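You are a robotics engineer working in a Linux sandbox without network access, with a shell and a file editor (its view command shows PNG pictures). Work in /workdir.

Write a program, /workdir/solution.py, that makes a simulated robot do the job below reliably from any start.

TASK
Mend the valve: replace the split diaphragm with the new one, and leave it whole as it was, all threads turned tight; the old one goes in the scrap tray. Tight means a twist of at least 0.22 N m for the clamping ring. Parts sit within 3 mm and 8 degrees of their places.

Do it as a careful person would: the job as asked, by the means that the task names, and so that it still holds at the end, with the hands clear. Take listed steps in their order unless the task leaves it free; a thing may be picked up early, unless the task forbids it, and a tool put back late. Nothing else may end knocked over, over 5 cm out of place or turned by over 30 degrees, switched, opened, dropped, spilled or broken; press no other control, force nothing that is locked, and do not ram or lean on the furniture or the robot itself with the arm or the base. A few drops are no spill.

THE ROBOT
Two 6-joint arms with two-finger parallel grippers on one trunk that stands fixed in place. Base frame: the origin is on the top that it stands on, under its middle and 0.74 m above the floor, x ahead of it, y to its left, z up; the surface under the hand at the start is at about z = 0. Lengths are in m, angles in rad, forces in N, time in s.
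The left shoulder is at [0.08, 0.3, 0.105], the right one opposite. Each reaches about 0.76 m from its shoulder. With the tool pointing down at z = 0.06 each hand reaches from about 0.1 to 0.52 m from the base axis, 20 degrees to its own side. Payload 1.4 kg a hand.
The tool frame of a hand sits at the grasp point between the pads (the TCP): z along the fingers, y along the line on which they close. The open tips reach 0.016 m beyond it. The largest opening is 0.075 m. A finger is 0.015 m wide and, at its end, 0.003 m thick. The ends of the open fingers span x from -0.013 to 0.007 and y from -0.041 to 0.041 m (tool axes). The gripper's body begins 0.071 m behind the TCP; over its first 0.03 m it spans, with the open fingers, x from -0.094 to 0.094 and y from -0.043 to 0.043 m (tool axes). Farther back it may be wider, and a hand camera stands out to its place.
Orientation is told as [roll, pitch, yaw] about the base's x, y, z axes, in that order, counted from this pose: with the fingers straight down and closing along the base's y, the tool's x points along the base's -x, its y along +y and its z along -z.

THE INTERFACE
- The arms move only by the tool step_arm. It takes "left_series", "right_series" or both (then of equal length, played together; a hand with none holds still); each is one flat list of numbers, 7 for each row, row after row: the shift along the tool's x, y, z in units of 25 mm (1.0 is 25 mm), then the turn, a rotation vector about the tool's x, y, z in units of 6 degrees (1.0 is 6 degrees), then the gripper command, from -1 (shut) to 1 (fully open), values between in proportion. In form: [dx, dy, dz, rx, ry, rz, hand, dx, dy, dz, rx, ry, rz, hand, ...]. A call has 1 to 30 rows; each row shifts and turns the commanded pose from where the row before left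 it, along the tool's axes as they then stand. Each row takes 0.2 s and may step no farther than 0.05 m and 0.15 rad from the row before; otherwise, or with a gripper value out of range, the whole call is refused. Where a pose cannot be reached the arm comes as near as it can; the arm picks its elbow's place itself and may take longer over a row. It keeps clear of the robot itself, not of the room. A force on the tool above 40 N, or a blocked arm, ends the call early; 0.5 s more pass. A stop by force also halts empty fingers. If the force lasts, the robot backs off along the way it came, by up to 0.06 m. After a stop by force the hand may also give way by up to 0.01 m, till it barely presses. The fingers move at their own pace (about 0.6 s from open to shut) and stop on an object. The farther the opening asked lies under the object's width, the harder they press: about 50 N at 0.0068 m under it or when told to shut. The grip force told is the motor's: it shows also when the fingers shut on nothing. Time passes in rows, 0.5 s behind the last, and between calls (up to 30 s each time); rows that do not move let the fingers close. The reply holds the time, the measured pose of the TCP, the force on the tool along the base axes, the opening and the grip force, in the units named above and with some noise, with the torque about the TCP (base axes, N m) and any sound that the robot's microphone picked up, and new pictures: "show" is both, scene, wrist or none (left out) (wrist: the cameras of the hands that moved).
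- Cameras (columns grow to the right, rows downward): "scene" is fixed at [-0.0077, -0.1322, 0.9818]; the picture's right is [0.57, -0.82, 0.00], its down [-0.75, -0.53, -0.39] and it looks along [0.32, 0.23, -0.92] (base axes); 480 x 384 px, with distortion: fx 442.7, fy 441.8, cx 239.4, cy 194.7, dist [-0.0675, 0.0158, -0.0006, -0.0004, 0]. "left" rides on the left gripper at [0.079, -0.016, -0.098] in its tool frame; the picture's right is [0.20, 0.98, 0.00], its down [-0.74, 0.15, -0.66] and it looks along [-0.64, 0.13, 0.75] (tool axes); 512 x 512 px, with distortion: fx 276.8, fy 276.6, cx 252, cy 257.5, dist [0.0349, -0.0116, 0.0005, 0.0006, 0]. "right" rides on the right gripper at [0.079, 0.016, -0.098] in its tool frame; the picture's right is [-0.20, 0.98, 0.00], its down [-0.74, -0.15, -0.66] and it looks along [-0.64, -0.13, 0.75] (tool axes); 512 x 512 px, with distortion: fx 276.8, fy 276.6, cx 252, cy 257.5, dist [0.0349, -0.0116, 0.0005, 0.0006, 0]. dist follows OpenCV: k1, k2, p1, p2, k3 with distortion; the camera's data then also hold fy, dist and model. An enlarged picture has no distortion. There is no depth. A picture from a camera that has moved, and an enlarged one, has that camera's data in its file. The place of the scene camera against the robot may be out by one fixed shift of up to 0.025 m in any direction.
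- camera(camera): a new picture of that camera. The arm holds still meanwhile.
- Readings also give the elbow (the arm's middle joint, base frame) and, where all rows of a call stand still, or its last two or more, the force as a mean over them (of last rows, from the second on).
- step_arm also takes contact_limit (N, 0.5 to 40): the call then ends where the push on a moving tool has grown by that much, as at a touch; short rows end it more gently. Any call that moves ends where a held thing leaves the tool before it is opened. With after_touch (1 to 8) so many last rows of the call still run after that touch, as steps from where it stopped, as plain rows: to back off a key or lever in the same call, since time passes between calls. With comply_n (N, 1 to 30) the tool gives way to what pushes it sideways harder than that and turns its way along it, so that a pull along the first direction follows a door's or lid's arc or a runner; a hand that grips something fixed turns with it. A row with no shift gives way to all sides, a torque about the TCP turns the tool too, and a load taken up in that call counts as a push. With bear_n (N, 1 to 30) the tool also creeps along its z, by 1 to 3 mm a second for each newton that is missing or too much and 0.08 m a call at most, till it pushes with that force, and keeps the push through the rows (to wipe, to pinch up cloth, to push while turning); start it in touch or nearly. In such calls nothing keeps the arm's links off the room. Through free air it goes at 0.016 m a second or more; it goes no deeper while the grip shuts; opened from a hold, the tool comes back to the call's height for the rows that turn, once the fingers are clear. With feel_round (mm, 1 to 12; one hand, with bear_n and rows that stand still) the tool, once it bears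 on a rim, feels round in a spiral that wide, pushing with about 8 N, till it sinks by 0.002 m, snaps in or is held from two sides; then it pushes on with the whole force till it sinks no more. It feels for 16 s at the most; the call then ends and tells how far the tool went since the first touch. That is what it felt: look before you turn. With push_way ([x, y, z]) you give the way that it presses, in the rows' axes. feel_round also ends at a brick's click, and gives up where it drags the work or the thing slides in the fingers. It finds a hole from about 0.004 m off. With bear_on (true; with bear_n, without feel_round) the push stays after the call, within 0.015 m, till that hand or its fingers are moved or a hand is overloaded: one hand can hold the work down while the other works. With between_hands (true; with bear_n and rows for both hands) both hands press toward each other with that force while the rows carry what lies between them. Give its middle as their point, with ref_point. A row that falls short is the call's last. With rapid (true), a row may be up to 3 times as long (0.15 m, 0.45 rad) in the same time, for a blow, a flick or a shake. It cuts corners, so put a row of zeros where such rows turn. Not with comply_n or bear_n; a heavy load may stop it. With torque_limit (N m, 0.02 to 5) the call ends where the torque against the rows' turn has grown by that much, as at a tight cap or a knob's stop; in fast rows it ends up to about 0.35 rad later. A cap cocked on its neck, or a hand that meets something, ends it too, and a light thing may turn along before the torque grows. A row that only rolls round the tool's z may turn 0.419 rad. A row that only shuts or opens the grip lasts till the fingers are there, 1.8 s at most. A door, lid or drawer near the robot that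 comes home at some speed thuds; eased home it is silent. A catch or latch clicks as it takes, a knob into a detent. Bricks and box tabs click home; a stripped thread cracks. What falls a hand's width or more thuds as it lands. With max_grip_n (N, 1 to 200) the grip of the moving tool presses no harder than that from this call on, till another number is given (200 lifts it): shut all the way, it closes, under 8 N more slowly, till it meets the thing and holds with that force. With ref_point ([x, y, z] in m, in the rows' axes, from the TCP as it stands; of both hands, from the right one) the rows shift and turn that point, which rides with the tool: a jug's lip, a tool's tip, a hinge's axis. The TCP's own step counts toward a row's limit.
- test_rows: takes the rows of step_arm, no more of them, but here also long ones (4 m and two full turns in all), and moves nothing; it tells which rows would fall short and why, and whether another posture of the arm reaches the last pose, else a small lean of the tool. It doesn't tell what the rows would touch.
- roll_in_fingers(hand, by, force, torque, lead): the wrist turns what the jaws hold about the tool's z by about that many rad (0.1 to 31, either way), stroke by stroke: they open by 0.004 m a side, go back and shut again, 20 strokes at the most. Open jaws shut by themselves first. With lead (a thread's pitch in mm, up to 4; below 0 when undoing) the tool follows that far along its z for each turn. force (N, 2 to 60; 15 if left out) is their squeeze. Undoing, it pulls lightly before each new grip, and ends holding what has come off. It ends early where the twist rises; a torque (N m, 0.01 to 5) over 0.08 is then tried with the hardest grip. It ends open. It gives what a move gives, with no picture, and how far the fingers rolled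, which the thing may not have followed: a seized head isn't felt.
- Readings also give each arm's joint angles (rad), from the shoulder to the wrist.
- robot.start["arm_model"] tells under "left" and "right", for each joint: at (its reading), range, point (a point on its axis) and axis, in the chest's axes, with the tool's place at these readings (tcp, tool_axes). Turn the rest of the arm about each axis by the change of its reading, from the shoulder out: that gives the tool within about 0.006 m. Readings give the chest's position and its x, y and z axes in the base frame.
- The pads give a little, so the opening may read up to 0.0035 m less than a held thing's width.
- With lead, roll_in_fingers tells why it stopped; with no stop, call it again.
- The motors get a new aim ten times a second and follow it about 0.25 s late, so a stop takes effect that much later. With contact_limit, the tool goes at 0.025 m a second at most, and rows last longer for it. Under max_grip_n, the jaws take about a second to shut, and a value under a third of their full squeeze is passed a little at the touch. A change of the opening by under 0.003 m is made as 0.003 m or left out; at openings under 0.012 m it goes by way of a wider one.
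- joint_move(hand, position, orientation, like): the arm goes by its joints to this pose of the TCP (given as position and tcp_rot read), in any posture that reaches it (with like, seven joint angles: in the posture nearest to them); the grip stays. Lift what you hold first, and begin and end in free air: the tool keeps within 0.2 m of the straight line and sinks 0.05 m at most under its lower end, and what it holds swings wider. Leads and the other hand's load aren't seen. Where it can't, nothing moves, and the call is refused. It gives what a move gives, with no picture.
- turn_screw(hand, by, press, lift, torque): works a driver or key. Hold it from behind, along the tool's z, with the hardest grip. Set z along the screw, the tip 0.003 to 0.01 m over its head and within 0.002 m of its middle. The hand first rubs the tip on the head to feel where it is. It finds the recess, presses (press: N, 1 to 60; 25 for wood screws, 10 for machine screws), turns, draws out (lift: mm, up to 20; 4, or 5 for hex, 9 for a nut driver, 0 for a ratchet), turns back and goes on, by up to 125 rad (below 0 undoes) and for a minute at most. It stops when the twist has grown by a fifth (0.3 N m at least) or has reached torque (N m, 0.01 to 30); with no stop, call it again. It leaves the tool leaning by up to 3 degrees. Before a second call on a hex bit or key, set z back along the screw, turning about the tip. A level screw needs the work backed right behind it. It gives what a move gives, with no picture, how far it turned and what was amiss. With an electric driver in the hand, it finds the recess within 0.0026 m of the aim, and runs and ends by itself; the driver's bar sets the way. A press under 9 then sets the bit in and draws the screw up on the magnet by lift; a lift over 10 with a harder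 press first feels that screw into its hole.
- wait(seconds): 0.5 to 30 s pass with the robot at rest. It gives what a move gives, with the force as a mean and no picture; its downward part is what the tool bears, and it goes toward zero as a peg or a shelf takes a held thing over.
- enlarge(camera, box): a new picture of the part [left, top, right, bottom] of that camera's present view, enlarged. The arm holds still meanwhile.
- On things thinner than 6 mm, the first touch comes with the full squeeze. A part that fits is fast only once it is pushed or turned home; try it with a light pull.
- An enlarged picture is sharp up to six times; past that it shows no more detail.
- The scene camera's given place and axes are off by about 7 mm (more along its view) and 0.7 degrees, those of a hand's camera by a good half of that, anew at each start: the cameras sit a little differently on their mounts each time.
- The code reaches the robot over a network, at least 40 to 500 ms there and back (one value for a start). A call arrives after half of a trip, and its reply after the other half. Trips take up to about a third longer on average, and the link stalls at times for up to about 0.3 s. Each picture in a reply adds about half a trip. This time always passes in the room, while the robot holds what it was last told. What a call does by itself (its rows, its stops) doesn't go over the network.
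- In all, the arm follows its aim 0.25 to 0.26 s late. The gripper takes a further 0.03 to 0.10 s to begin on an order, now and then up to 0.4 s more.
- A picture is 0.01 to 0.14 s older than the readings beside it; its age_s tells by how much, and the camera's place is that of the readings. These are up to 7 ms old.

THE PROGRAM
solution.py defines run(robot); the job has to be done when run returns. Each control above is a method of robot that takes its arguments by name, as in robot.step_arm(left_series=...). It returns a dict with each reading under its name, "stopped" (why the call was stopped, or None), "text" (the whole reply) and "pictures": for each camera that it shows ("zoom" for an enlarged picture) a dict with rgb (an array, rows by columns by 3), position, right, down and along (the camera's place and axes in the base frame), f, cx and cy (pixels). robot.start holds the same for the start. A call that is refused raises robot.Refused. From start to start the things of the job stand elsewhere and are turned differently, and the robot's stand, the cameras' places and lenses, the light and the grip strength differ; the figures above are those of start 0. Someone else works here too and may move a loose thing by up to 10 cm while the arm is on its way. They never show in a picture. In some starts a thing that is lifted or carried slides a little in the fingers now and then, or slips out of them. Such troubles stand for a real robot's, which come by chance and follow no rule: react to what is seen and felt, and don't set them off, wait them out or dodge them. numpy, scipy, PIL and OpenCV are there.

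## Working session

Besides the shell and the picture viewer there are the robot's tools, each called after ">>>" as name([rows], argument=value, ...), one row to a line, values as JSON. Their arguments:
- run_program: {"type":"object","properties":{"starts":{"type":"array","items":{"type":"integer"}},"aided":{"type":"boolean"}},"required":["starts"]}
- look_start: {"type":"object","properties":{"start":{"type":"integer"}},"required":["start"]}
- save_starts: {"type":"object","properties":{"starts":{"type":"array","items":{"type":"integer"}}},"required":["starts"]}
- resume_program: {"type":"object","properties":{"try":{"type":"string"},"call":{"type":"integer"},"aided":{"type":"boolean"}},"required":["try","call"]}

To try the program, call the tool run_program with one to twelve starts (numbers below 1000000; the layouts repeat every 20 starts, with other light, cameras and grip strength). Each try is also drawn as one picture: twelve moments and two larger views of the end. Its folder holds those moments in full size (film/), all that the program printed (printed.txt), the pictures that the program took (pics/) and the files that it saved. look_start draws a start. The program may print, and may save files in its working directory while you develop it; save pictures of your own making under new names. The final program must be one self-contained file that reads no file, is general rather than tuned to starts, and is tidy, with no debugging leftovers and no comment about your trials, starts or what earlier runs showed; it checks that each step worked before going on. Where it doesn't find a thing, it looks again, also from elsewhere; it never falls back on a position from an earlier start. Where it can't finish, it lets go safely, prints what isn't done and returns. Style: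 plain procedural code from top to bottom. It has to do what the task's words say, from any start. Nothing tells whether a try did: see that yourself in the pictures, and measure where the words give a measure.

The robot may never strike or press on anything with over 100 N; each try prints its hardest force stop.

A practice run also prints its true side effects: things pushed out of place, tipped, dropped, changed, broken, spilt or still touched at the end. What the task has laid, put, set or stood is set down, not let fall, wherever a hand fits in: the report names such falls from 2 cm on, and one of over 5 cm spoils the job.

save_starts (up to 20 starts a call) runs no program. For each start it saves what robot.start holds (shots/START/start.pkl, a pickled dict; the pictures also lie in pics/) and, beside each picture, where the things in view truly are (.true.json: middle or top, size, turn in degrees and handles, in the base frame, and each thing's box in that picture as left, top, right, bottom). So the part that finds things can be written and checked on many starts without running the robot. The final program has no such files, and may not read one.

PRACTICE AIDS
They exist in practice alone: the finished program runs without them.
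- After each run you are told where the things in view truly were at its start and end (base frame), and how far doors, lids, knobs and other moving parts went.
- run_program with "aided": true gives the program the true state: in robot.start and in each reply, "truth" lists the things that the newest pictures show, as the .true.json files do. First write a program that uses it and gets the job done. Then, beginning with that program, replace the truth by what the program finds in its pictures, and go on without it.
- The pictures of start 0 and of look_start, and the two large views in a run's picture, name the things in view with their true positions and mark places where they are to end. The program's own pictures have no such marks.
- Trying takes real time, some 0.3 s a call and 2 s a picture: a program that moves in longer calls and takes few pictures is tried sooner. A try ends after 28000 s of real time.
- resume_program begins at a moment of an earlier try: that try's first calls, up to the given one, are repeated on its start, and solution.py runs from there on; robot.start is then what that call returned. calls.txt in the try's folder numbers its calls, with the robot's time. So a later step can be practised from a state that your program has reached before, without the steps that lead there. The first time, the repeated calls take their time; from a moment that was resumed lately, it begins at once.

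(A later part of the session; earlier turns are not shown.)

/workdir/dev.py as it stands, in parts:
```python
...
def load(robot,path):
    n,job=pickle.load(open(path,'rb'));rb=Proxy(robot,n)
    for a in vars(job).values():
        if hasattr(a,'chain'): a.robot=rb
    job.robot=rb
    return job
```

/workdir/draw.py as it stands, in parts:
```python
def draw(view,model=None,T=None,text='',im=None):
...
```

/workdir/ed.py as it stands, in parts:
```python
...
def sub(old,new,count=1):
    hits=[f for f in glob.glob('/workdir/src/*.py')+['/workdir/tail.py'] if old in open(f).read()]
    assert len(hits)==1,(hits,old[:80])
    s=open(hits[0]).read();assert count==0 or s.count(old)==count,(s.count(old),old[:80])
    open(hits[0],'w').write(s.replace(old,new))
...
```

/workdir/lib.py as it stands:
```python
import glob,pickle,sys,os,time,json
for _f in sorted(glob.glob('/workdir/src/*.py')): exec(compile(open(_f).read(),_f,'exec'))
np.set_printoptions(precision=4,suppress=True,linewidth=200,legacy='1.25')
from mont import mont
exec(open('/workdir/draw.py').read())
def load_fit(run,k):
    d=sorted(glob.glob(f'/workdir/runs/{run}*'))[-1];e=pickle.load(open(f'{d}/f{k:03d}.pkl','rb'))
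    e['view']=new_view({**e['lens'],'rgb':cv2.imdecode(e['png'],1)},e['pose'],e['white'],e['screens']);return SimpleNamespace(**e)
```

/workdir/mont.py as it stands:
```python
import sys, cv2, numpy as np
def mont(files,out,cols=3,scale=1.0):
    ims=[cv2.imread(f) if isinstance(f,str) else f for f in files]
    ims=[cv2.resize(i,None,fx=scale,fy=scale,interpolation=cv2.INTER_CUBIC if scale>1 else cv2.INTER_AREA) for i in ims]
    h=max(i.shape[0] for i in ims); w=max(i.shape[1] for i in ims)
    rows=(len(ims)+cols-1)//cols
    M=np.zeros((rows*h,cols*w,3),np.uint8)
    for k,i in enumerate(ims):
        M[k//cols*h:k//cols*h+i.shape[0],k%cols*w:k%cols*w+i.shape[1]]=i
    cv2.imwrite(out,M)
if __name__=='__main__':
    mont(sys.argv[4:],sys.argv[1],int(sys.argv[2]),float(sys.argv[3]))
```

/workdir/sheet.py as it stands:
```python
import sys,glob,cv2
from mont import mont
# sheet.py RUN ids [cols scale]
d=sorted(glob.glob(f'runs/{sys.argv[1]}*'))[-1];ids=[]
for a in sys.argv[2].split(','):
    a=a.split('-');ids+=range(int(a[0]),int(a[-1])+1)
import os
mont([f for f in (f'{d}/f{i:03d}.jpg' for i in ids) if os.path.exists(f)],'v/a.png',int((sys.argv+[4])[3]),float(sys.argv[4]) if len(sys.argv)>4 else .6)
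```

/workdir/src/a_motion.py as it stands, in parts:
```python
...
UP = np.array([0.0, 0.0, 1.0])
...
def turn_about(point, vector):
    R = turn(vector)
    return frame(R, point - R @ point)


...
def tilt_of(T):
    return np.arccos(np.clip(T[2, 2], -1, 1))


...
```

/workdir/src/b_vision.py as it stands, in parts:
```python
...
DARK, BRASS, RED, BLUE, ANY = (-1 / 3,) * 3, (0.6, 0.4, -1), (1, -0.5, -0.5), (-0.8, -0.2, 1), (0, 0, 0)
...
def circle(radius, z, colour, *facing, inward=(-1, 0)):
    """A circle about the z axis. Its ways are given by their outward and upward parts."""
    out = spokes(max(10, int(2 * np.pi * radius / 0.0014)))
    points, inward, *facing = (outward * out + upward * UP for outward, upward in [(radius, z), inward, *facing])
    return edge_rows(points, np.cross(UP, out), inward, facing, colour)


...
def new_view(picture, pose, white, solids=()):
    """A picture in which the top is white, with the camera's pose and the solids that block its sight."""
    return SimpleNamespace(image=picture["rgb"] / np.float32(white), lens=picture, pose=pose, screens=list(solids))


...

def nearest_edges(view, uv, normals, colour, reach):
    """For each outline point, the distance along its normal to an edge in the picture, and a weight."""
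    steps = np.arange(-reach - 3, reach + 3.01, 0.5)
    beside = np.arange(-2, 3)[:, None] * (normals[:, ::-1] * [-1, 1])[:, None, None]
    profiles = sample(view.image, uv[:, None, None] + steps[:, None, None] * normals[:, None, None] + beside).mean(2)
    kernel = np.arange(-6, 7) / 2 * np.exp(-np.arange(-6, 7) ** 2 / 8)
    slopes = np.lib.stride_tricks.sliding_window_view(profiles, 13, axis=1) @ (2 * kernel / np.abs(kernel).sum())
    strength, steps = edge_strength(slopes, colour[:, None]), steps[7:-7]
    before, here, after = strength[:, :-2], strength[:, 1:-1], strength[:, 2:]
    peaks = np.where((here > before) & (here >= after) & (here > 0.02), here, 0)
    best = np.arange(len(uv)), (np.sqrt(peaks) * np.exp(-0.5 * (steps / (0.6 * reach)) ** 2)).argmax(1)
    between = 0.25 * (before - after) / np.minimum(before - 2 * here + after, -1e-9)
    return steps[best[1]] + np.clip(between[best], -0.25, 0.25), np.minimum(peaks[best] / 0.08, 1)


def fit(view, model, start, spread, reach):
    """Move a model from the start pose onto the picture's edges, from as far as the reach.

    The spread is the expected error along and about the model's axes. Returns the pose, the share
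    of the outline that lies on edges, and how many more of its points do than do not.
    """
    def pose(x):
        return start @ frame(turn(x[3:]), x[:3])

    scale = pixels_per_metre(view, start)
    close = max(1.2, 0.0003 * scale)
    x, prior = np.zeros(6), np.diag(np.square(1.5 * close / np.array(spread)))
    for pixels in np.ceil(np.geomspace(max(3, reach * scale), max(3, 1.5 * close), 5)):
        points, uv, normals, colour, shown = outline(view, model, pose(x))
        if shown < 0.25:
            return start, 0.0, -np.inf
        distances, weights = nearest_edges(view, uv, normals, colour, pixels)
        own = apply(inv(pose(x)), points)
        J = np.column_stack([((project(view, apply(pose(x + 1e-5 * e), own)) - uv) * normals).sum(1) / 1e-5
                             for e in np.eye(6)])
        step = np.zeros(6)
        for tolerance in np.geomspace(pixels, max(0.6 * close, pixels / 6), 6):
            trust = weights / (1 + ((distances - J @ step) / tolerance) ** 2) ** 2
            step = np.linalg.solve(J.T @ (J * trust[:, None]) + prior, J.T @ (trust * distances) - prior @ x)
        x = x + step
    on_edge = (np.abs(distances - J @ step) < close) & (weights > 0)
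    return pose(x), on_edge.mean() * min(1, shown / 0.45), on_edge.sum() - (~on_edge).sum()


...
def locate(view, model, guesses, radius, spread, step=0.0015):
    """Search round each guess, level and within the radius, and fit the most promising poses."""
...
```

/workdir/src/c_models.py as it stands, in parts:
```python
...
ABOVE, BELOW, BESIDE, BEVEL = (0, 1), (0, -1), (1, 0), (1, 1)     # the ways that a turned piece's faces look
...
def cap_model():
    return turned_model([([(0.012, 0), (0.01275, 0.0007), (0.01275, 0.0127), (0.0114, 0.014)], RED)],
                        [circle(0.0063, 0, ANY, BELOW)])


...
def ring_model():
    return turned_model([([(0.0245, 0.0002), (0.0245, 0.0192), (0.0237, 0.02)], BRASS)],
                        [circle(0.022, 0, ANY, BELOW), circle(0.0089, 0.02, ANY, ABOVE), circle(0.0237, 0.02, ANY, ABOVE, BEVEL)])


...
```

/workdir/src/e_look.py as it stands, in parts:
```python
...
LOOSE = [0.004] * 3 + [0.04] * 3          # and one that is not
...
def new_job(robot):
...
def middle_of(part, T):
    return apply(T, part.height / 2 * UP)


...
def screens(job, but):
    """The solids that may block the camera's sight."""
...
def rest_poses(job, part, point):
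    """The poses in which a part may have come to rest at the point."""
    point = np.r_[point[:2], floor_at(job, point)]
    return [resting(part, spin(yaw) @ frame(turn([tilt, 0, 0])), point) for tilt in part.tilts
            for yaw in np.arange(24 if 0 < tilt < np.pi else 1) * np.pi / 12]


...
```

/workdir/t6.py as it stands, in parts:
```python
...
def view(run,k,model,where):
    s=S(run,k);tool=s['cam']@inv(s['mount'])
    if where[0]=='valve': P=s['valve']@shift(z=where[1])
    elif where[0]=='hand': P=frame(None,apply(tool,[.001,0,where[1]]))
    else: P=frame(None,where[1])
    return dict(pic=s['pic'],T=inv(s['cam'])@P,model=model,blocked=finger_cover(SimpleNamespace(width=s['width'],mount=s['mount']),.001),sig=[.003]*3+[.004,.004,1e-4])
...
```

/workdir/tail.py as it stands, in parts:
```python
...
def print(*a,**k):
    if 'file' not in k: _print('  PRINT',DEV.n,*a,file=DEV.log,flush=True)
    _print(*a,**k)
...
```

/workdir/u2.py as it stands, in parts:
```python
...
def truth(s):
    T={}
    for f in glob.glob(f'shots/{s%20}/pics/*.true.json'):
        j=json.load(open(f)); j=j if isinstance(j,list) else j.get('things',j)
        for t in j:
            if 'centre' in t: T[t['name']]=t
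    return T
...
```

```bash
cd /workdir && python sheet.py 033 47-53,59-65 5 0.48
```

```text
(no output)
```

View /workdir/v/a.png

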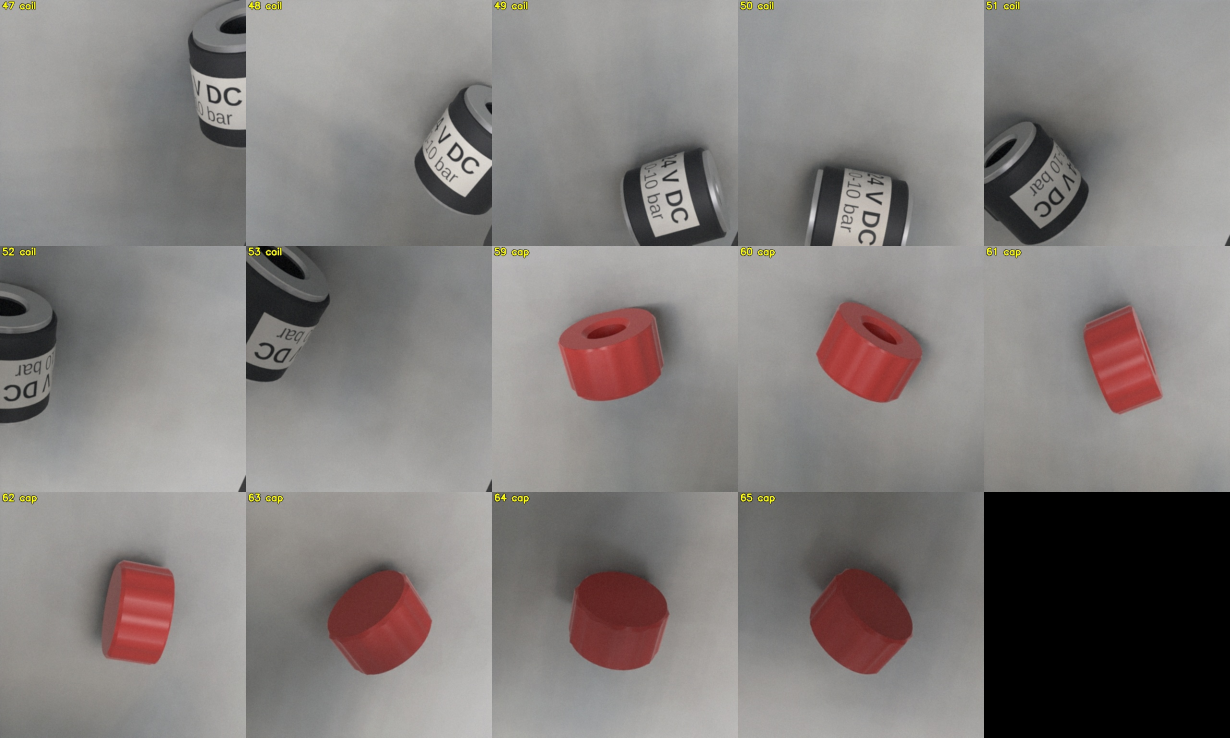

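```bash
cd /workdir && cat ed.py && cat > /tmp/e.py <<'E'
from ed import *
sub('b_vision','''    """A picture in which the top is white, with the camera's pose and the solids that block its sight."""
    return SimpleNamespace(image=picture["rgb"] / np.float32(white), lens=picture, pose=pose, screens=list(solids))''',
'''    """A picture in which the top is white, with its grain, the camera's pose and the solids that block its sight."""
    image = picture["rgb"] / np.float32(white)
    grain = np.median(np.abs(np.diff(image.mean(2), axis=0)))
    return SimpleNamespace(image=image, grain=grain, lens=picture, pose=pose, screens=list(solids))''')
sub('b_vision','def nearest_edges(view, uv, normals, colour, reach):','def nearest_edges(view, uv, normals, colour, reach, length):')
sub('b_vision','beside = np.arange(-2, 3)[:, None]','beside = np.arange(-length, length + 1)[:, None]')
sub('b_vision','(here > 0.02)','(here > max(0.02, 3 * view.grain))')
sub('b_vision','nearest_edges(view, uv, normals, colour, pixels)','nearest_edges(view, uv, normals, colour, pixels, round(2 * close))')
sub('c_models','[circle(0.0063, 0, ANY, BELOW)]','[circle(0.0063, 0, DARK, BELOW)]')
E
./py /tmp/e.py
cat > /tmp/ev.py <<'E'
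# re-run measure_part on logged pictures
from lib import *
import re
st=pickle.load(open('/workdir/shots/0/start.pkl','rb'))
job=new_job(SimpleNamespace(start=st))
names={'cap':'cap','coil':'coil','ring':'ring','core':'tube','split':'old','new':'new'}
for r in sys.argv[1:]:
    d=sorted(glob.glob(f'/workdir/runs/{r}*'))[-1];je=pickle.load(open(d+'/end.pkl','rb'))[2]
    job.valve,job.tray,job.scrap=je.valve,je.tray,je.scrap
    for f in sorted(glob.glob(d+'/f*.pkl')):
        k=int(f[-7:-4]);e=load_fit(r,k)
        if not e.by.startswith('measure_part') or norm(e.guess[:2,3]-job.valve[:2,3])<0.02: continue
        part=getattr(job,[v for n,v in names.items() if n in e.stage][0])
        guesses=[e.guess]+rest_poses(job,part,middle_of(part,e.guess));t=time.time()
        T,share=locate(e.view,part.model,guesses,0.012,LOOSE)
        print(r,k,part.name[:5],e.by[13:],f'grain {e.view.grain:.4f} share {e.share:.2f}->{share:.2f} tilt {tilt_of(e.T):.2f}->{tilt_of(T):.2f} moved',np.round((middle_of(part,T)-middle_of(part,e.T))*1000,1),f'{time.time()-t:.1f}s')
E
./py /tmp/ev.py 034_start3 034_start5
```

```text
import glob
def sub(old,new,count=1):
    hits=[f for f in glob.glob('/workdir/src/*.py')+['/workdir/tail.py'] if old in open(f).read()]
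    assert len(hits)==1,(hits,old[:80])
    s=open(hits[0]).read();assert count==0 or s.count(old)==count,(s.count(old),old[:80])
    open(hits[0],'w').write(s.replace(old,new))
def fn(name,new):
    """replace a whole top-level function"""
    import re
    for f in glob.glob('/workdir/src/*.py'):
        s=open(f).read();m=re.search(r'^def '+name+r'\(.*?\n(?=\n\n\S|\n*\Z)',s,re.S|re.M)
        if m:
            t=s[:m.start()]+new.strip('\n')+'\n'+s[m.end():] if new else s[:m.start()]+s[m.end()+2:]
            open(f,'w').write(t);return
    raise KeyError(name)Traceback (most recent call last):
  File "/tmp/e.py", line 2, in <module>
    sub('b_vision','''    """A picture in which the top is white, with the camera's pose and the solids that block its sight."""
    ~~~^^^^^^^^^^^^^^^^^^^^^^^^^^^^^^^^^^^^^^^^^^^^^^^^^^^^^^^^^^^^^^^^^^^^^^^^^^^^^^^^^^^^^^^^^^^^^^^^^^^^^^^^^^^^^^^^^^^^^^^^^
        return SimpleNamespace(image=picture["rgb"] / np.float32(white), lens=picture, pose=pose, screens=list(solids))''',
        ^^^^^^^^^^^^^^^^^^^^^^^^^^^^^^^^^^^^^^^^^^^^^^^^^^^^^^^^^^^^^^^^^^^^^^^^^^^^^^^^^^^^^^^^^^^^^^^^^^^^^^^^^^^^^^^^^^^
    ...<2 lines>...
        grain = np.median(np.abs(np.diff(image.mean(2), axis=0)))
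        ^^^^^^^^^^^^^^^^^^^^^^^^^^^^^^^^^^^^^^^^^^^^^^^^^^^^^^^^^
        return SimpleNamespace(image=image, grain=grain, lens=picture, pose=pose, screens=list(solids))''')
        ^^^^^^^^^^^^^^^^^^^^^^^^^^^^^^^^^^^^^^^^^^^^^^^^^^^^^^^^^^^^^^^^^^^^^^^^^^^^^^^^^^^^^^^^^^^^^^^^^^^
  File "/workdir/ed.py", line 4, in sub
    assert len(hits)==1,(hits,old[:80])
           ^^^^^^^^^^^^
AssertionError: ([], 'b_vision')
Traceback (most recent call last):
  File "/tmp/ev.py", line 16, in <module>
    print(r,k,part.name[:5],e.by[13:],f'grain {e.view.grain:.4f} share {e.share:.2f}->{share:.2f} tilt {tilt_of(e.T):.2f}->{tilt_of(T):.2f} moved',np.round((middle_of(part,T)-middle_of(part,e.T))*1000,1),f'{time.time()-t:.1f}s')
                                               ^^^^^^^^^^^^
AttributeError: 'types.SimpleNamespace' object has no attribute 'grain'
```

```bash
cd /workdir && sed -i "s/sub('b_vision',/sub(/; s/sub('c_models',/sub(/" /tmp/e.py && ./py /tmp/e.py && ./py /tmp/ev.py 034_start3 034_start5
```

```text
034_start3 27 new d hunt grain 0.0155 share 0.98->0.96 tilt 0.01->0.01 moved [-0.   0.   0.1] 0.3s
034_start3 28 new d find grain 0.0155 share 0.98->0.95 tilt 0.01->0.01 moved [ 0.  0. -0.] 0.3s
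034_start3 35 cap park grain 0.0155 share 0.81->0.88 tilt 3.13->0.01 moved [-0.2 -0.   0.9] 0.2s
034_start3 42 coil park grain 0.0156 share 0.86->0.85 tilt 0.01->0.01 moved [ 0.  0. -0.] 0.5s
034_start3 51 ring park grain 0.0155 share 0.90->0.86 tilt 0.02->0.01 moved [ 0. -0.  0.] 0.5s
034_start3 58 core  park grain 0.0155 share 0.86->0.71 tilt 0.02->0.02 moved [-0. -0.  0.] 0.5s
034_start3 65 split find grain 0.0182 share 0.95->0.88 tilt 0.02->0.02 moved [ 0.  -0.  -0.1] 0.3s
034_start3 66 new d find grain 0.0155 share 0.98->0.96 tilt 0.01->0.01 moved [ 0.  0. -0.] 0.3s
034_start3 67 new d take grain 0.0155 share 0.98->0.91 tilt 0.01->0.01 moved [ 0. -0. -0.] 0.3s
034_start3 73 core  find grain 0.0155 share 0.85->0.72 tilt 0.02->0.02 moved [ 1.5  1.  -3.5] 0.5s
034_start3 74 core  take grain 0.0155 share 0.86->0.69 tilt 0.02->0.02 moved [ 0.  0. -0.] 0.5s
034_start3 80 ring find grain 0.0155 share 0.71->0.64 tilt 0.02->0.02 moved [ 0.  0. -0.] 0.5s
034_start3 81 ring take grain 0.0155 share 0.88->0.86 tilt 0.01->0.01 moved [-0. -0.  0.] 0.5s
034_start3 83 ring find grain 0.0154 share 0.08->0.00 tilt 1.57->1.57 moved [ -9.3 -23.2  -0.3] 0.4s
034_start3 96 ring hunt grain 0.0155 share 0.80->0.73 tilt 0.01->0.01 moved [-0. -0.  0.] 0.5s
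034_start3 97 ring find grain 0.0155 share 0.68->0.57 tilt 0.01->0.04 moved [-0.3 -0.1  0.1] 0.5s
034_start3 98 ring take grain 0.0155 share 0.85->0.82 tilt 0.01->0.01 moved [ 0. -0. -0.] 0.5s
034_start3 108 coil find grain 0.0155 share 0.82->0.83 tilt 0.01->0.01 moved [-0.  -0.   0.1] 0.5s
034_start3 109 coil take grain 0.0180 share 0.81->0.79 tilt 0.03->0.03 moved [ 0.  0. -0.] 0.5s
034_start3 115 cap find grain 0.0155 share 0.72->0.86 tilt 3.11->0.02 moved [ 0.3  0.1 -0.2] 0.2s
034_start3 116 cap take grain 0.0157 share 0.94->0.92 tilt 0.00->0.00 moved [ 0.1  0.  -0. ] 0.2s
034_start3 117 cap find grain 0.0154 share 0.90->0.93 tilt 0.01->0.01 moved [ 0.   0.  -0.1] 0.2s
034_start3 118 cap take grain 0.0155 share 0.79->0.91 tilt 3.13->0.02 moved [ 0.  -0.   0.5] 0.2s
034_start3 119 cap find grain 0.0154 share 0.87->0.91 tilt 0.01->0.01 moved [-0.  0. -0.] 0.2s
034_start3 120 cap take grain 0.0155 share 0.91->0.91 tilt 0.02->0.02 moved [ 0. -0. -0.] 0.2s
034_start5 30 new d hunt grain 0.0084 share 0.98->0.96 tilt 0.01->0.01 moved [ 0. -0. -0.] 0.3s
034_start5 31 new d find grain 0.0084 share 0.96->0.98 tilt 0.01->0.01 moved [ 0. -0. -0.] 0.3s
034_start5 38 cap park grain 0.0084 share 0.93->0.93 tilt 0.02->0.02 moved [ 0. -0. -0.] 0.2s
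034_start5 45 coil park grain 0.0084 share 0.88->0.88 tilt 0.01->0.01 moved [ 0. -0. -0.] 0.5s
034_start5 54 ring park grain 0.0084 share 0.89->0.89 tilt 0.01->0.01 moved [ 0.  0. -0.] 0.5s
034_start5 61 core  park grain 0.0084 share 0.87->0.83 tilt 0.02->0.02 moved [ 0.  0. -0.] 0.5s
034_start5 68 split find grain 0.0084 share 0.96->0.95 tilt 0.02->0.02 moved [ 0. -0. -0.] 0.3s
034_start5 69 new d find grain 0.0084 share 0.98->0.98 tilt 0.01->0.01 moved [ 0.  -0.  -0.1] 0.3s
034_start5 70 new d take grain 0.0084 share 0.96->0.95 tilt 0.01->0.01 moved [ 0.  0. -0.] 0.3s
034_start5 76 core  find grain 0.0084 share 0.84->0.81 tilt 0.01->0.01 moved [ 0.  0. -0.] 0.5s
034_start5 77 core  take grain 0.0084 share 0.84->0.81 tilt 0.02->0.02 moved [ 0.   0.  -0.1] 0.5s
034_start5 83 ring find grain 0.0084 share 0.65->0.64 tilt 0.01->0.01 moved [ 0.  0. -0.] 0.5s
034_start5 84 ring take grain 0.0084 share 0.92->0.90 tilt 0.01->0.01 moved [ 0.  0. -0.] 0.5s
034_start5 94 coil find grain 0.0084 share 0.88->0.88 tilt 3.12->3.12 moved [ 0.  0. -0.] 0.5s
034_start5 95 coil take grain 0.0084 share 0.83->0.83 tilt 0.01->0.01 moved [ 0.  0. -0.] 0.5s
034_start5 101 cap find grain 0.0084 share 0.86->0.84 tilt 0.02->0.02 moved [-0.1  0.   0.1] 0.2s
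034_start5 102 cap take grain 0.0084 share 0.93->0.94 tilt 0.03->0.03 moved [-0. -0.  0.] 0.2s
```

```bash
cd /workdir && sed -i 's/max(0.02, 3 \* view.grain)/max(0.02, 2 * view.grain)/' src/b_vision.py && ./py /tmp/ev.py 034_start3 | grep -E "cap|core|ring" | cut -c1-100; cat draw.py; python - <<'E'
import pickle,cv2,numpy as np
ims=[]
for r,k in (('034_start5',83),('034_start2',81)):
    a=cv2.imread(f'/workdir/runs/{r}/f{k:03d}.jpg');e=pickle.load(open(f'/workdir/runs/{r}/f{k:03d}.pkl','rb'))
    b=cv2.imdecode(e['png'],1)[:,:,::-1]
    ims.append(np.hstack([cv2.resize(x[80:440,80:440],None,fx=1.6,fy=1.6,interpolation=cv2.INTER_CUBIC) for x in (a,b)]))
cv2.imwrite('/workdir/v/a.png',np.vstack(ims))
E
```

```text
034_start3 35 cap park grain 0.0155 share 0.81->0.88 tilt 3.13->0.01 moved [-0.2 -0.   0.9] 0.2s
034_start3 51 ring park grain 0.0155 share 0.90->0.88 tilt 0.02->0.01 moved [ 0.  0. -0.] 0.4s
034_start3 58 core  park grain 0.0155 share 0.86->0.82 tilt 0.02->0.02 moved [-0. -0. -0.] 0.4s
034_start3 73 core  find grain 0.0155 share 0.85->0.77 tilt 0.02->0.02 moved [ 1.5  1.  -3.6] 0.5s
034_start3 74 core  take grain 0.0155 share 0.86->0.80 tilt 0.02->0.02 moved [ 0.  0. -0.] 0.5s
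034_start3 80 ring find grain 0.0155 share 0.71->0.68 tilt 0.02->0.02 moved [ 0.  0. -0.] 0.4s
034_start3 81 ring take grain 0.0155 share 0.88->0.88 tilt 0.01->0.01 moved [-0. -0.  0.] 0.5s
034_start3 83 ring find grain 0.0154 share 0.08->0.00 tilt 1.57->1.57 moved [ -9.3 -23.2  -0.3] 0.4s
034_start3 96 ring hunt grain 0.0155 share 0.80->0.77 tilt 0.01->0.01 moved [-0. -0.  0.] 0.5s
034_start3 97 ring find grain 0.0155 share 0.68->0.63 tilt 0.01->0.01 moved [ 0.  0. -0.] 0.4s
034_start3 98 ring take grain 0.0155 share 0.85->0.82 tilt 0.01->0.01 moved [ 0. -0. -0.] 0.4s
034_start3 115 cap find grain 0.0155 share 0.72->0.86 tilt 3.11->0.02 moved [ 0.3  0.1 -0.2] 0.2s
034_start3 116 cap take grain 0.0157 share 0.94->0.92 tilt 0.00->0.00 moved [ 0.1  0.  -0. ] 0.2s
034_start3 117 cap find grain 0.0154 share 0.90->0.93 tilt 0.01->0.01 moved [ 0.   0.  -0.1] 0.2s
034_start3 118 cap take grain 0.0155 share 0.79->0.91 tilt 3.13->0.02 moved [ 0.  -0.   0.5] 0.2s
034_start3 119 cap find grain 0.0154 share 0.87->0.91 tilt 0.01->0.01 moved [-0.  0. -0.] 0.2s
034_start3 120 cap take grain 0.0155 share 0.91->0.91 tilt 0.02->0.02 moved [ 0. -0. -0.] 0.2s
def draw(view,model=None,T=None,text='',im=None):
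    if im is None: im=np.ascontiguousarray((255*np.clip(view.image*0.66,0,1)**0.8)[...,::-1].astype(np.uint8))
    if model is not None:
        P,uv,n,c,shown=outline(view,model,T)
        if len(P):
            d,w=nearest_edges(view,uv,n,c,3);tol=max(1.2,.0003*pixels_per_metre(view,T))
            for a,b,e in zip(uv,d,w): cv2.circle(im,tuple(np.int32(a*16)),20,(0,255,0) if e>0 and abs(b)<tol else (0,0,255),-1,cv2.LINE_AA,4)
    cv2.putText(im,text,(4,18),0,0.65,(0,0,0),4);cv2.putText(im,text,(4,18),0,0.65,(0,255,255),2)
    return im
def adjust(views,make,p,free,reaches=(8,6,4,3,3),psig=.002,sig=(.003,)*3+(.02,.02,.05)):
    """views: list of [view,T]; refine model parameters"""
    from scipy.spatial import cKDTree
    p=dict(p)
    for reach in reaches:
        Js=[];ds=[];ws=[];m=make(p);ms=[make({**p,k:p[k]+1e-7}) for k in free]
        for i,(v,T) in enumerate(views):
            P,uv,n,c,_=outline(v,m,T);d,w=nearest_edges(v,uv,n,c,reach)
            J=np.zeros((len(P),len(free)+6*len(views)))
            for a,m2 in enumerate(ms):
                P2,uv2,*_=outline(v,m2,T);j=cKDTree(P2).query(P)[1];J[:,a]=np.clip(((uv2[j]-uv)*n).sum(1)/1e-7,-3e4,3e4)
            own=apply(inv(T),P)
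            for a,e in enumerate(np.eye(6)*1e-5): J[:,len(free)+6*i+a]=((project(v,apply(T@frame(turn(e[3:]),e[:3]),own))-uv)*n).sum(1)/1e-5
            Js.append(J);ds.append(d);ws.append(w)
        J,d,w0=np.vstack(Js),np.concatenate(ds),np.concatenate(ws)
        W0=np.diag(1/np.r_[[psig]*len(free),np.tile(sig,len(views))]**2);dx=np.zeros(J.shape[1])
        for c in np.geomspace(reach,max(.8,reach/4),6):
            w=w0/(1+((d-J@dx)/c)**2)**2;H=J.T@(J*w[:,None])+W0;dx=np.linalg.solve(H,J.T@(w*d))
        for a,k in enumerate(free): p[k]+=dx[a]
        for i,v in enumerate(views): x=dx[len(free)+6*i:][:6];v[1]=v[1]@frame(turn(x[3:]),x[:3])
    sd=np.sqrt(np.diag(inv(H)));print('inl',((np.abs(d-J@dx)<1.5)&(w0>0)).mean().round(2),{k:(round(float(p[k])*1000,2),round(float(sd[a])*1000,2)) for a,k in enumerate(free)})
    return p
```

View /workdir/v/a.png

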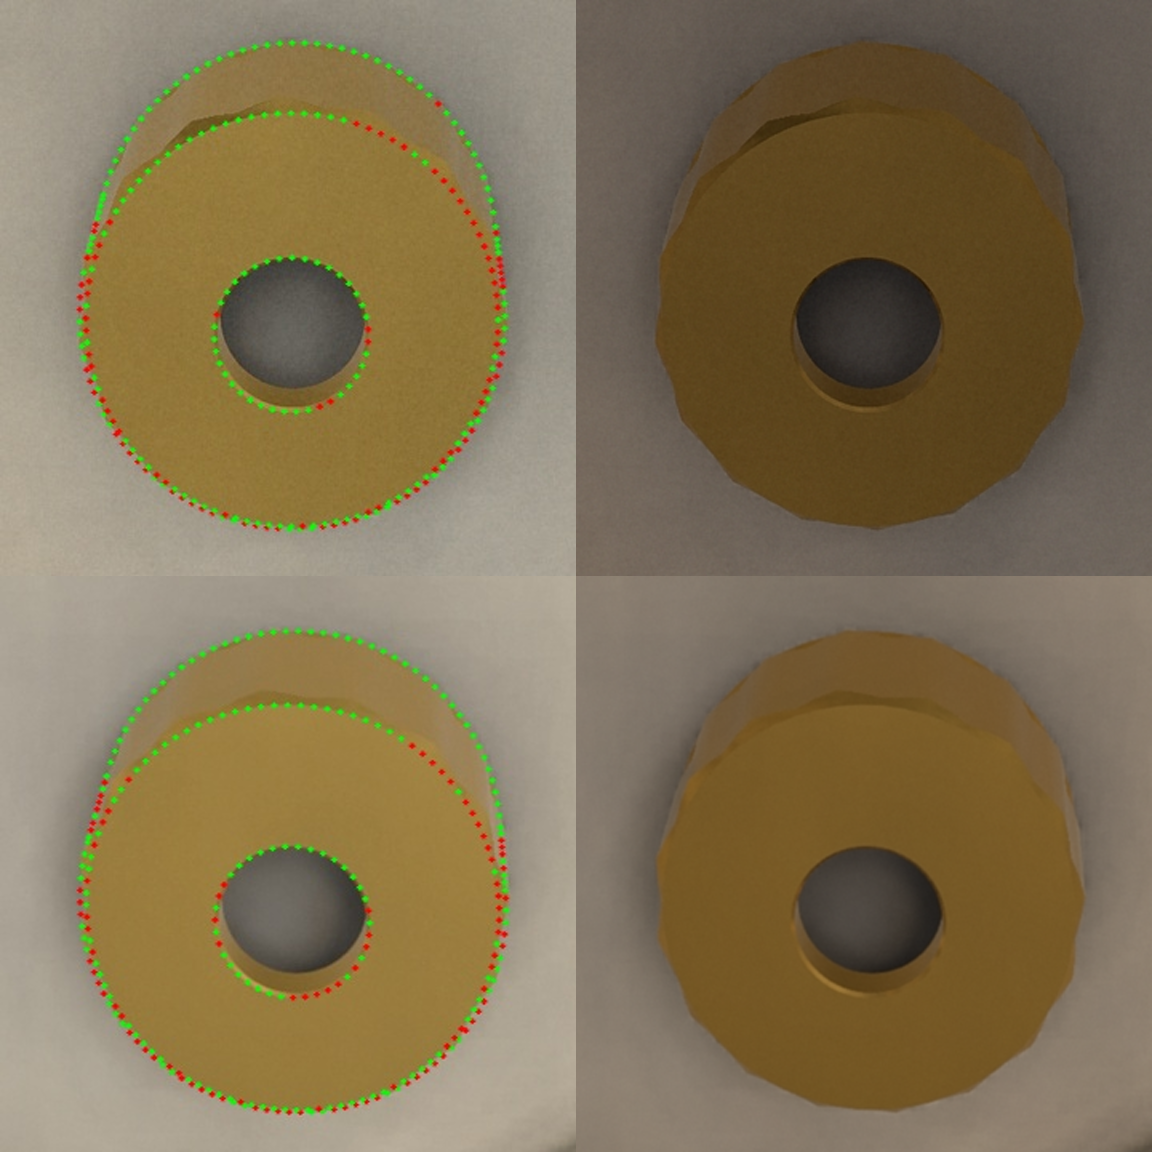

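```bash
cd /workdir && sed -i 's/circle(0.0237, 0.02, ANY, ABOVE, BEVEL)/circle(0.0237, 0.02, ANY, ABOVE, BESIDE)/' src/c_models.py && sed -i 's/nearest_edges(view,uv,n,c,3);tol=max(1.2,.0003\*pixels_per_metre(view,T))/nearest_edges(view,uv,n,c,3,round(2*(tol:=max(1.2,.0003*pixels_per_metre(view,T)))))/; s/nearest_edges(v,uv,n,c,reach)/nearest_edges(v,uv,n,c,reach,3)/' draw.py && ./py /tmp/ev.py 034_start2 034_start3 034_start4 034_start5 | grep -E "ring" | cut -c1-100
cat > /tmp/ly.py <<'E'
from lib import *
st=pickle.load(open('/workdir/shots/0/start.pkl','rb'))
job=new_job(SimpleNamespace(start=st))
ims=[]
for r,ks in (('033',list(range(47,54))+list(range(59,66))),('032',range(50,90))):
  for k in ks:
    try:e=load_fit(r,k)
    except Exception: continue
    if e.by!='keep': continue
    part=[p for p in job.parts if p.name==e.stage or e.stage in p.name][0] if 'diaph' not in e.stage and e.stage!='new' else job.new
    tr=[t for n,t in e.truth.items() if (part.name if part is not job.coil else 'solenoid coil') in n][0]
    e.view.screens=e.view.screens[:4]
    best=None
    g=np.array(middle_of(part,e.guess))
    T,share=locate(e.view,part.model,rest_poses(job,part,g),0.03,LOOSE)
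    print(r,k,e.stage,f'{share:.2f} tilt {tilt_of(T):.2f} axis',np.round(T[:3,2],2),np.round(middle_of(part,T)*1000),tr.get('tilt'),tr.get('middle'))
E
./py /tmp/ly.py
```

```text
034_start2 52 ring park grain 0.0046 share 0.89->0.88 tilt 0.01->0.01 moved [ 0.  0. -0.] 0.4s
034_start2 81 ring find grain 0.0046 share 0.64->0.70 tilt 0.02->0.02 moved [ 0.3  0.2 -1.2] 0.4s
034_start2 82 ring take grain 0.0046 share 0.89->0.86 tilt 0.01->0.01 moved [ 0.   0.  -0.1] 0.4s
034_start3 51 ring park grain 0.0155 share 0.90->0.90 tilt 0.02->0.01 moved [ 0.1  0.  -0.2] 0.5s
034_start3 80 ring find grain 0.0155 share 0.71->0.78 tilt 0.02->0.02 moved [ 0.3  0.1 -1.1] 0.4s
034_start3 81 ring take grain 0.0155 share 0.88->0.90 tilt 0.01->0.01 moved [ 0.   0.  -0.1] 0.5s
034_start3 83 ring find grain 0.0154 share 0.08->0.00 tilt 1.57->1.57 moved [ -9.3 -23.2  -0.3] 0.4s
034_start3 96 ring hunt grain 0.0155 share 0.80->0.79 tilt 0.01->0.01 moved [ 0.3  0.1 -0.7] 0.4s
034_start3 97 ring find grain 0.0155 share 0.68->0.70 tilt 0.01->0.01 moved [ 0.3  0.  -1.2] 0.4s
034_start3 98 ring take grain 0.0155 share 0.85->0.83 tilt 0.01->0.01 moved [ 0.1 -0.  -0.2] 0.4s
034_start4 52 ring park grain 0.0062 share 0.89->0.87 tilt 0.03->0.03 moved [ 0.   0.  -0.1] 0.4s
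034_start4 81 ring find grain 0.0062 share 0.69->0.76 tilt 0.03->0.02 moved [ 0.2  0.3 -1.2] 0.4s
034_start4 82 ring take grain 0.0062 share 0.88->0.86 tilt 0.02->0.02 moved [ 0.   0.  -0.1] 0.4s
034_start5 54 ring park grain 0.0084 share 0.89->0.89 tilt 0.01->0.01 moved [ 0.1  0.  -0.2] 0.5s
034_start5 83 ring find grain 0.0084 share 0.65->0.74 tilt 0.01->0.02 moved [ 0.3  0.1 -1.2] 0.4s
034_start5 84 ring take grain 0.0084 share 0.92->0.92 tilt 0.01->0.01 moved [ 0.1  0.  -0.2] 0.4s
033 47 coil 0.17 tilt 1.55 axis [-0.69 -0.72  0.02] [245. 579.  19.] 90 None
033 48 coil 0.15 tilt 1.62 axis [ 0.72 -0.7  -0.05] [262. 607.  20.] 90 None
033 49 coil 0.40 tilt 1.56 axis [ 0.72 -0.7   0.01] [251. 610.  17.] 90 None
033 50 coil 0.43 tilt 1.56 axis [-0.84  0.54  0.01] [251. 611.  18.] 90 None
033 51 coil 0.20 tilt 1.57 axis [-0.97 -0.24 -0.  ] [252. 610.  17.] 90 None
033 52 coil 0.13 tilt 1.56 axis [-0.49 -0.87  0.01] [240. 583.  20.] 90 None
033 53 coil 0.17 tilt 1.57 axis [-0.01 -1.   -0.  ] [266. 586.  19.] 90 None
033 59 cap 0.78 tilt 1.52 axis [ 0.94 -0.34  0.05] [137. 527.  16.] 84 None
033 60 cap 0.88 tilt 1.61 axis [-0.95  0.32 -0.04] [138. 527.  13.] 84 None
033 61 cap 0.99 tilt 1.50 axis [ 0.93 -0.37  0.07] [137. 526.  17.] 84 None
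033 62 cap 0.52 tilt 1.57 axis [ 0.96 -0.29  0.  ] [137. 527.  14.] 84 None
033 63 cap 0.69 tilt 1.51 axis [ 0.95 -0.31  0.06] [139. 525.  17.] 84 None
033 64 cap 0.57 tilt 1.53 axis [ 0.96 -0.27  0.04] [139. 526.  15.] 84 None
033 65 cap 0.59 tilt 1.54 axis [ 0.96 -0.28  0.03] [139. 525.  14.] 84 None
032 50 coil 0.01 tilt 1.57 axis [-0.5  -0.87  0.  ] [245. 598.  19.] 0 None
032 51 coil 0.01 tilt 1.57 axis [-0. -1. -0.] [262. 584.  19.] 0 NoneTraceback (most recent call last):
  File "/tmp/ly.py", line 10, in <module>
    part=[p for p in job.parts if p.name==e.stage or e.stage in p.name][0] if 'diaph' not in e.stage and e.stage!='new' else job.new
         ~~~~~~~~~~~~~~~~~~~~~~~~~~~~~~~~~~~~~~~~~~~~~~~~~~~~~~~~~~~~~~^^^
IndexError: list index out of range
```

```bash
cd /workdir && cat > /tmp/ly.py <<'E'
from lib import *
st=pickle.load(open('/workdir/shots/0/start.pkl','rb'))
job=new_job(SimpleNamespace(start=st))
ims=[]
for r,ks in (('033',list(range(59,66))),('032',range(55,90))):
  for k in ks:
    try:e=load_fit(r,k)
    except Exception: continue
    if e.by!='keep': continue
    part={'cap':job.cap,'ring':job.ring,'core tube':job.tube,'new diaphragm':job.new}.get(e.stage)
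    if part is None: print('skip',k,e.stage);continue
    tr=[t for n,t in e.truth.items() if part.name in n and (part is not job.cap or 'cap' in n)][0]
    e.view.screens=e.view.screens[:4]
    g=np.array(middle_of(part,e.guess))
    T,share=locate(e.view,part.model,rest_poses(job,part,g),0.02,LOOSE)
    F=T@turn_about(part.height/2*UP,[0,np.pi,0])
    a=fit(e.view,part.model,T,LOOSE,0.002);b=fit(e.view,part.model,F,LOOSE,0.002)
    print(r,k,e.stage,f'{share:.2f} tilt {tilt_of(T):.2f} axis',np.round(T[:3,2],2),np.round(middle_of(part,T)*1000),tr.get('tilt'),'refit',round(a[1],2),a[2],'flipped',round(b[1],2),b[2])
    cv2.imwrite(f'/tmp/l{r}_{k}.jpg',draw(e.view,part.model,T,f'{k} {share:.2f}'));ims.append(f'/tmp/l{r}_{k}.jpg')
mont(ims[:7]+ims[14:],'v/a.png',6,0.45)
E
./py /tmp/ly.py
```

```text
033 59 cap 0.78 tilt 1.52 axis [ 0.94 -0.34  0.05] [137. 527.  16.] 84 refit 0.87 69 flipped 0.89 51
033 60 cap 0.88 tilt 1.61 axis [-0.95  0.32 -0.04] [138. 527.  13.] 84 refit 0.91 53 flipped 0.97 87
033 61 cap 0.99 tilt 1.50 axis [ 0.93 -0.37  0.07] [137. 526.  17.] 84 refit 0.99 90 flipped 0.97 61
033 62 cap 0.52 tilt 1.57 axis [ 0.96 -0.29  0.  ] [137. 527.  14.] 84 refit 0.56 8 flipped 0.43 -13
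033 63 cap 0.69 tilt 1.51 axis [ 0.95 -0.31  0.06] [139. 525.  17.] 84 refit 0.88 51 flipped 0.6 19
033 64 cap 0.57 tilt 1.53 axis [ 0.96 -0.27  0.04] [139. 526.  15.] 84 refit 0.8 40 flipped 0.55 9
033 65 cap 0.59 tilt 1.54 axis [ 0.96 -0.28  0.03] [139. 525.  14.] 84 refit 0.84 45 flipped 0.58 15
032 55 ring 0.94 tilt 1.60 axis [ 0.7  -0.71 -0.03] [295. 541.  26.] 90 refit 0.94 198 flipped 0.64 60
032 56 ring 0.93 tilt 1.61 axis [ 0.7  -0.71 -0.03] [294. 542.  26.] 90 refit 0.94 199 flipped 0.64 59
032 57 ring 0.96 tilt 1.60 axis [ 0.7  -0.71 -0.03] [294. 541.  26.] 90 refit 0.96 205 flipped 0.66 67
032 58 ring 0.81 tilt 1.63 axis [ 0.71 -0.7  -0.06] [294. 542.  24.] 90 refit 0.81 132 flipped 0.84 153
032 59 ring 0.92 tilt 1.61 axis [ 0.7  -0.71 -0.04] [295. 540.  26.] 90 refit 0.92 179 flipped 0.54 18
032 60 ring 0.88 tilt 1.61 axis [ 0.7  -0.71 -0.04] [295. 539.  26.] 90 refit 0.89 168 flipped 0.59 39
032 61 ring 0.93 tilt 1.61 axis [ 0.7  -0.71 -0.04] [296. 539.  25.] 90 refit 0.92 181 flipped 0.61 48
skip 63 core tube held
skip 64 core tube down
032 65 core tube 0.84 tilt 1.85 axis [ 0.74 -0.61 -0.28] [199. 500.  14.] 104 refit 0.84 156 flipped 0.22 -125
032 66 core tube 0.84 tilt 1.86 axis [ 0.74 -0.61 -0.28] [198. 500.  14.] 104 refit 0.83 158 flipped 0.28 -101
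032 67 core tube 0.49 tilt 1.79 axis [ 0.73 -0.65 -0.22] [197. 500.  15.] 104 refit 0.49 -5 flipped 0.29 -96
032 68 core tube 0.70 tilt 1.84 axis [ 0.74 -0.62 -0.27] [199. 499.  13.] 104 refit 0.7 89 flipped 0.28 -99
032 69 core tube 0.90 tilt 1.85 axis [ 0.74 -0.61 -0.27] [199. 498.  13.] 104 refit 0.9 181 flipped 0.34 -87
032 70 core tube 0.87 tilt 1.85 axis [ 0.74 -0.62 -0.28] [200. 498.  13.] 104 refit 0.88 169 flipped 0.27 -122
032 71 core tube 0.86 tilt 1.84 axis [ 0.74 -0.61 -0.27] [200. 498.  13.] 104 refit 0.86 166 flipped 0.3 -105
skip 73 new diaphragm held
skip 74 new diaphragm down
032 75 new diaphragm 0.99 tilt 2.04 axis [ 0.76 -0.47 -0.45] [167. 610.  11.] 115 refit 0.99 87 flipped 0.05 -147
032 76 new diaphragm 0.99 tilt 2.04 axis [ 0.76 -0.47 -0.46] [167. 611.  11.] 115 refit 0.99 93 flipped 0.06 -141
032 77 new diaphragm 0.97 tilt 2.04 axis [ 0.76 -0.46 -0.45] [167. 611.  12.] 115 refit 0.97 101 flipped 0.14 -110
032 78 new diaphragm 0.91 tilt 2.06 axis [ 0.76 -0.46 -0.47] [166. 611.  13.] 115 refit 0.91 97 flipped 0.19 -93
032 79 new diaphragm 0.92 tilt 2.02 axis [ 0.77 -0.47 -0.43] [166. 610.  12.] 115 refit 0.93 120 flipped 0.2 -80
032 80 new diaphragm 0.94 tilt 2.02 axis [ 0.77 -0.47 -0.43] [167. 610.  12.] 115 refit 0.93 117 flipped 0.19 -84
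032 81 new diaphragm 0.86 tilt 1.99 axis [ 0.78 -0.47 -0.4 ] [168. 609.  12.] 115 refit 0.85 95 flipped 0.24 -69
```

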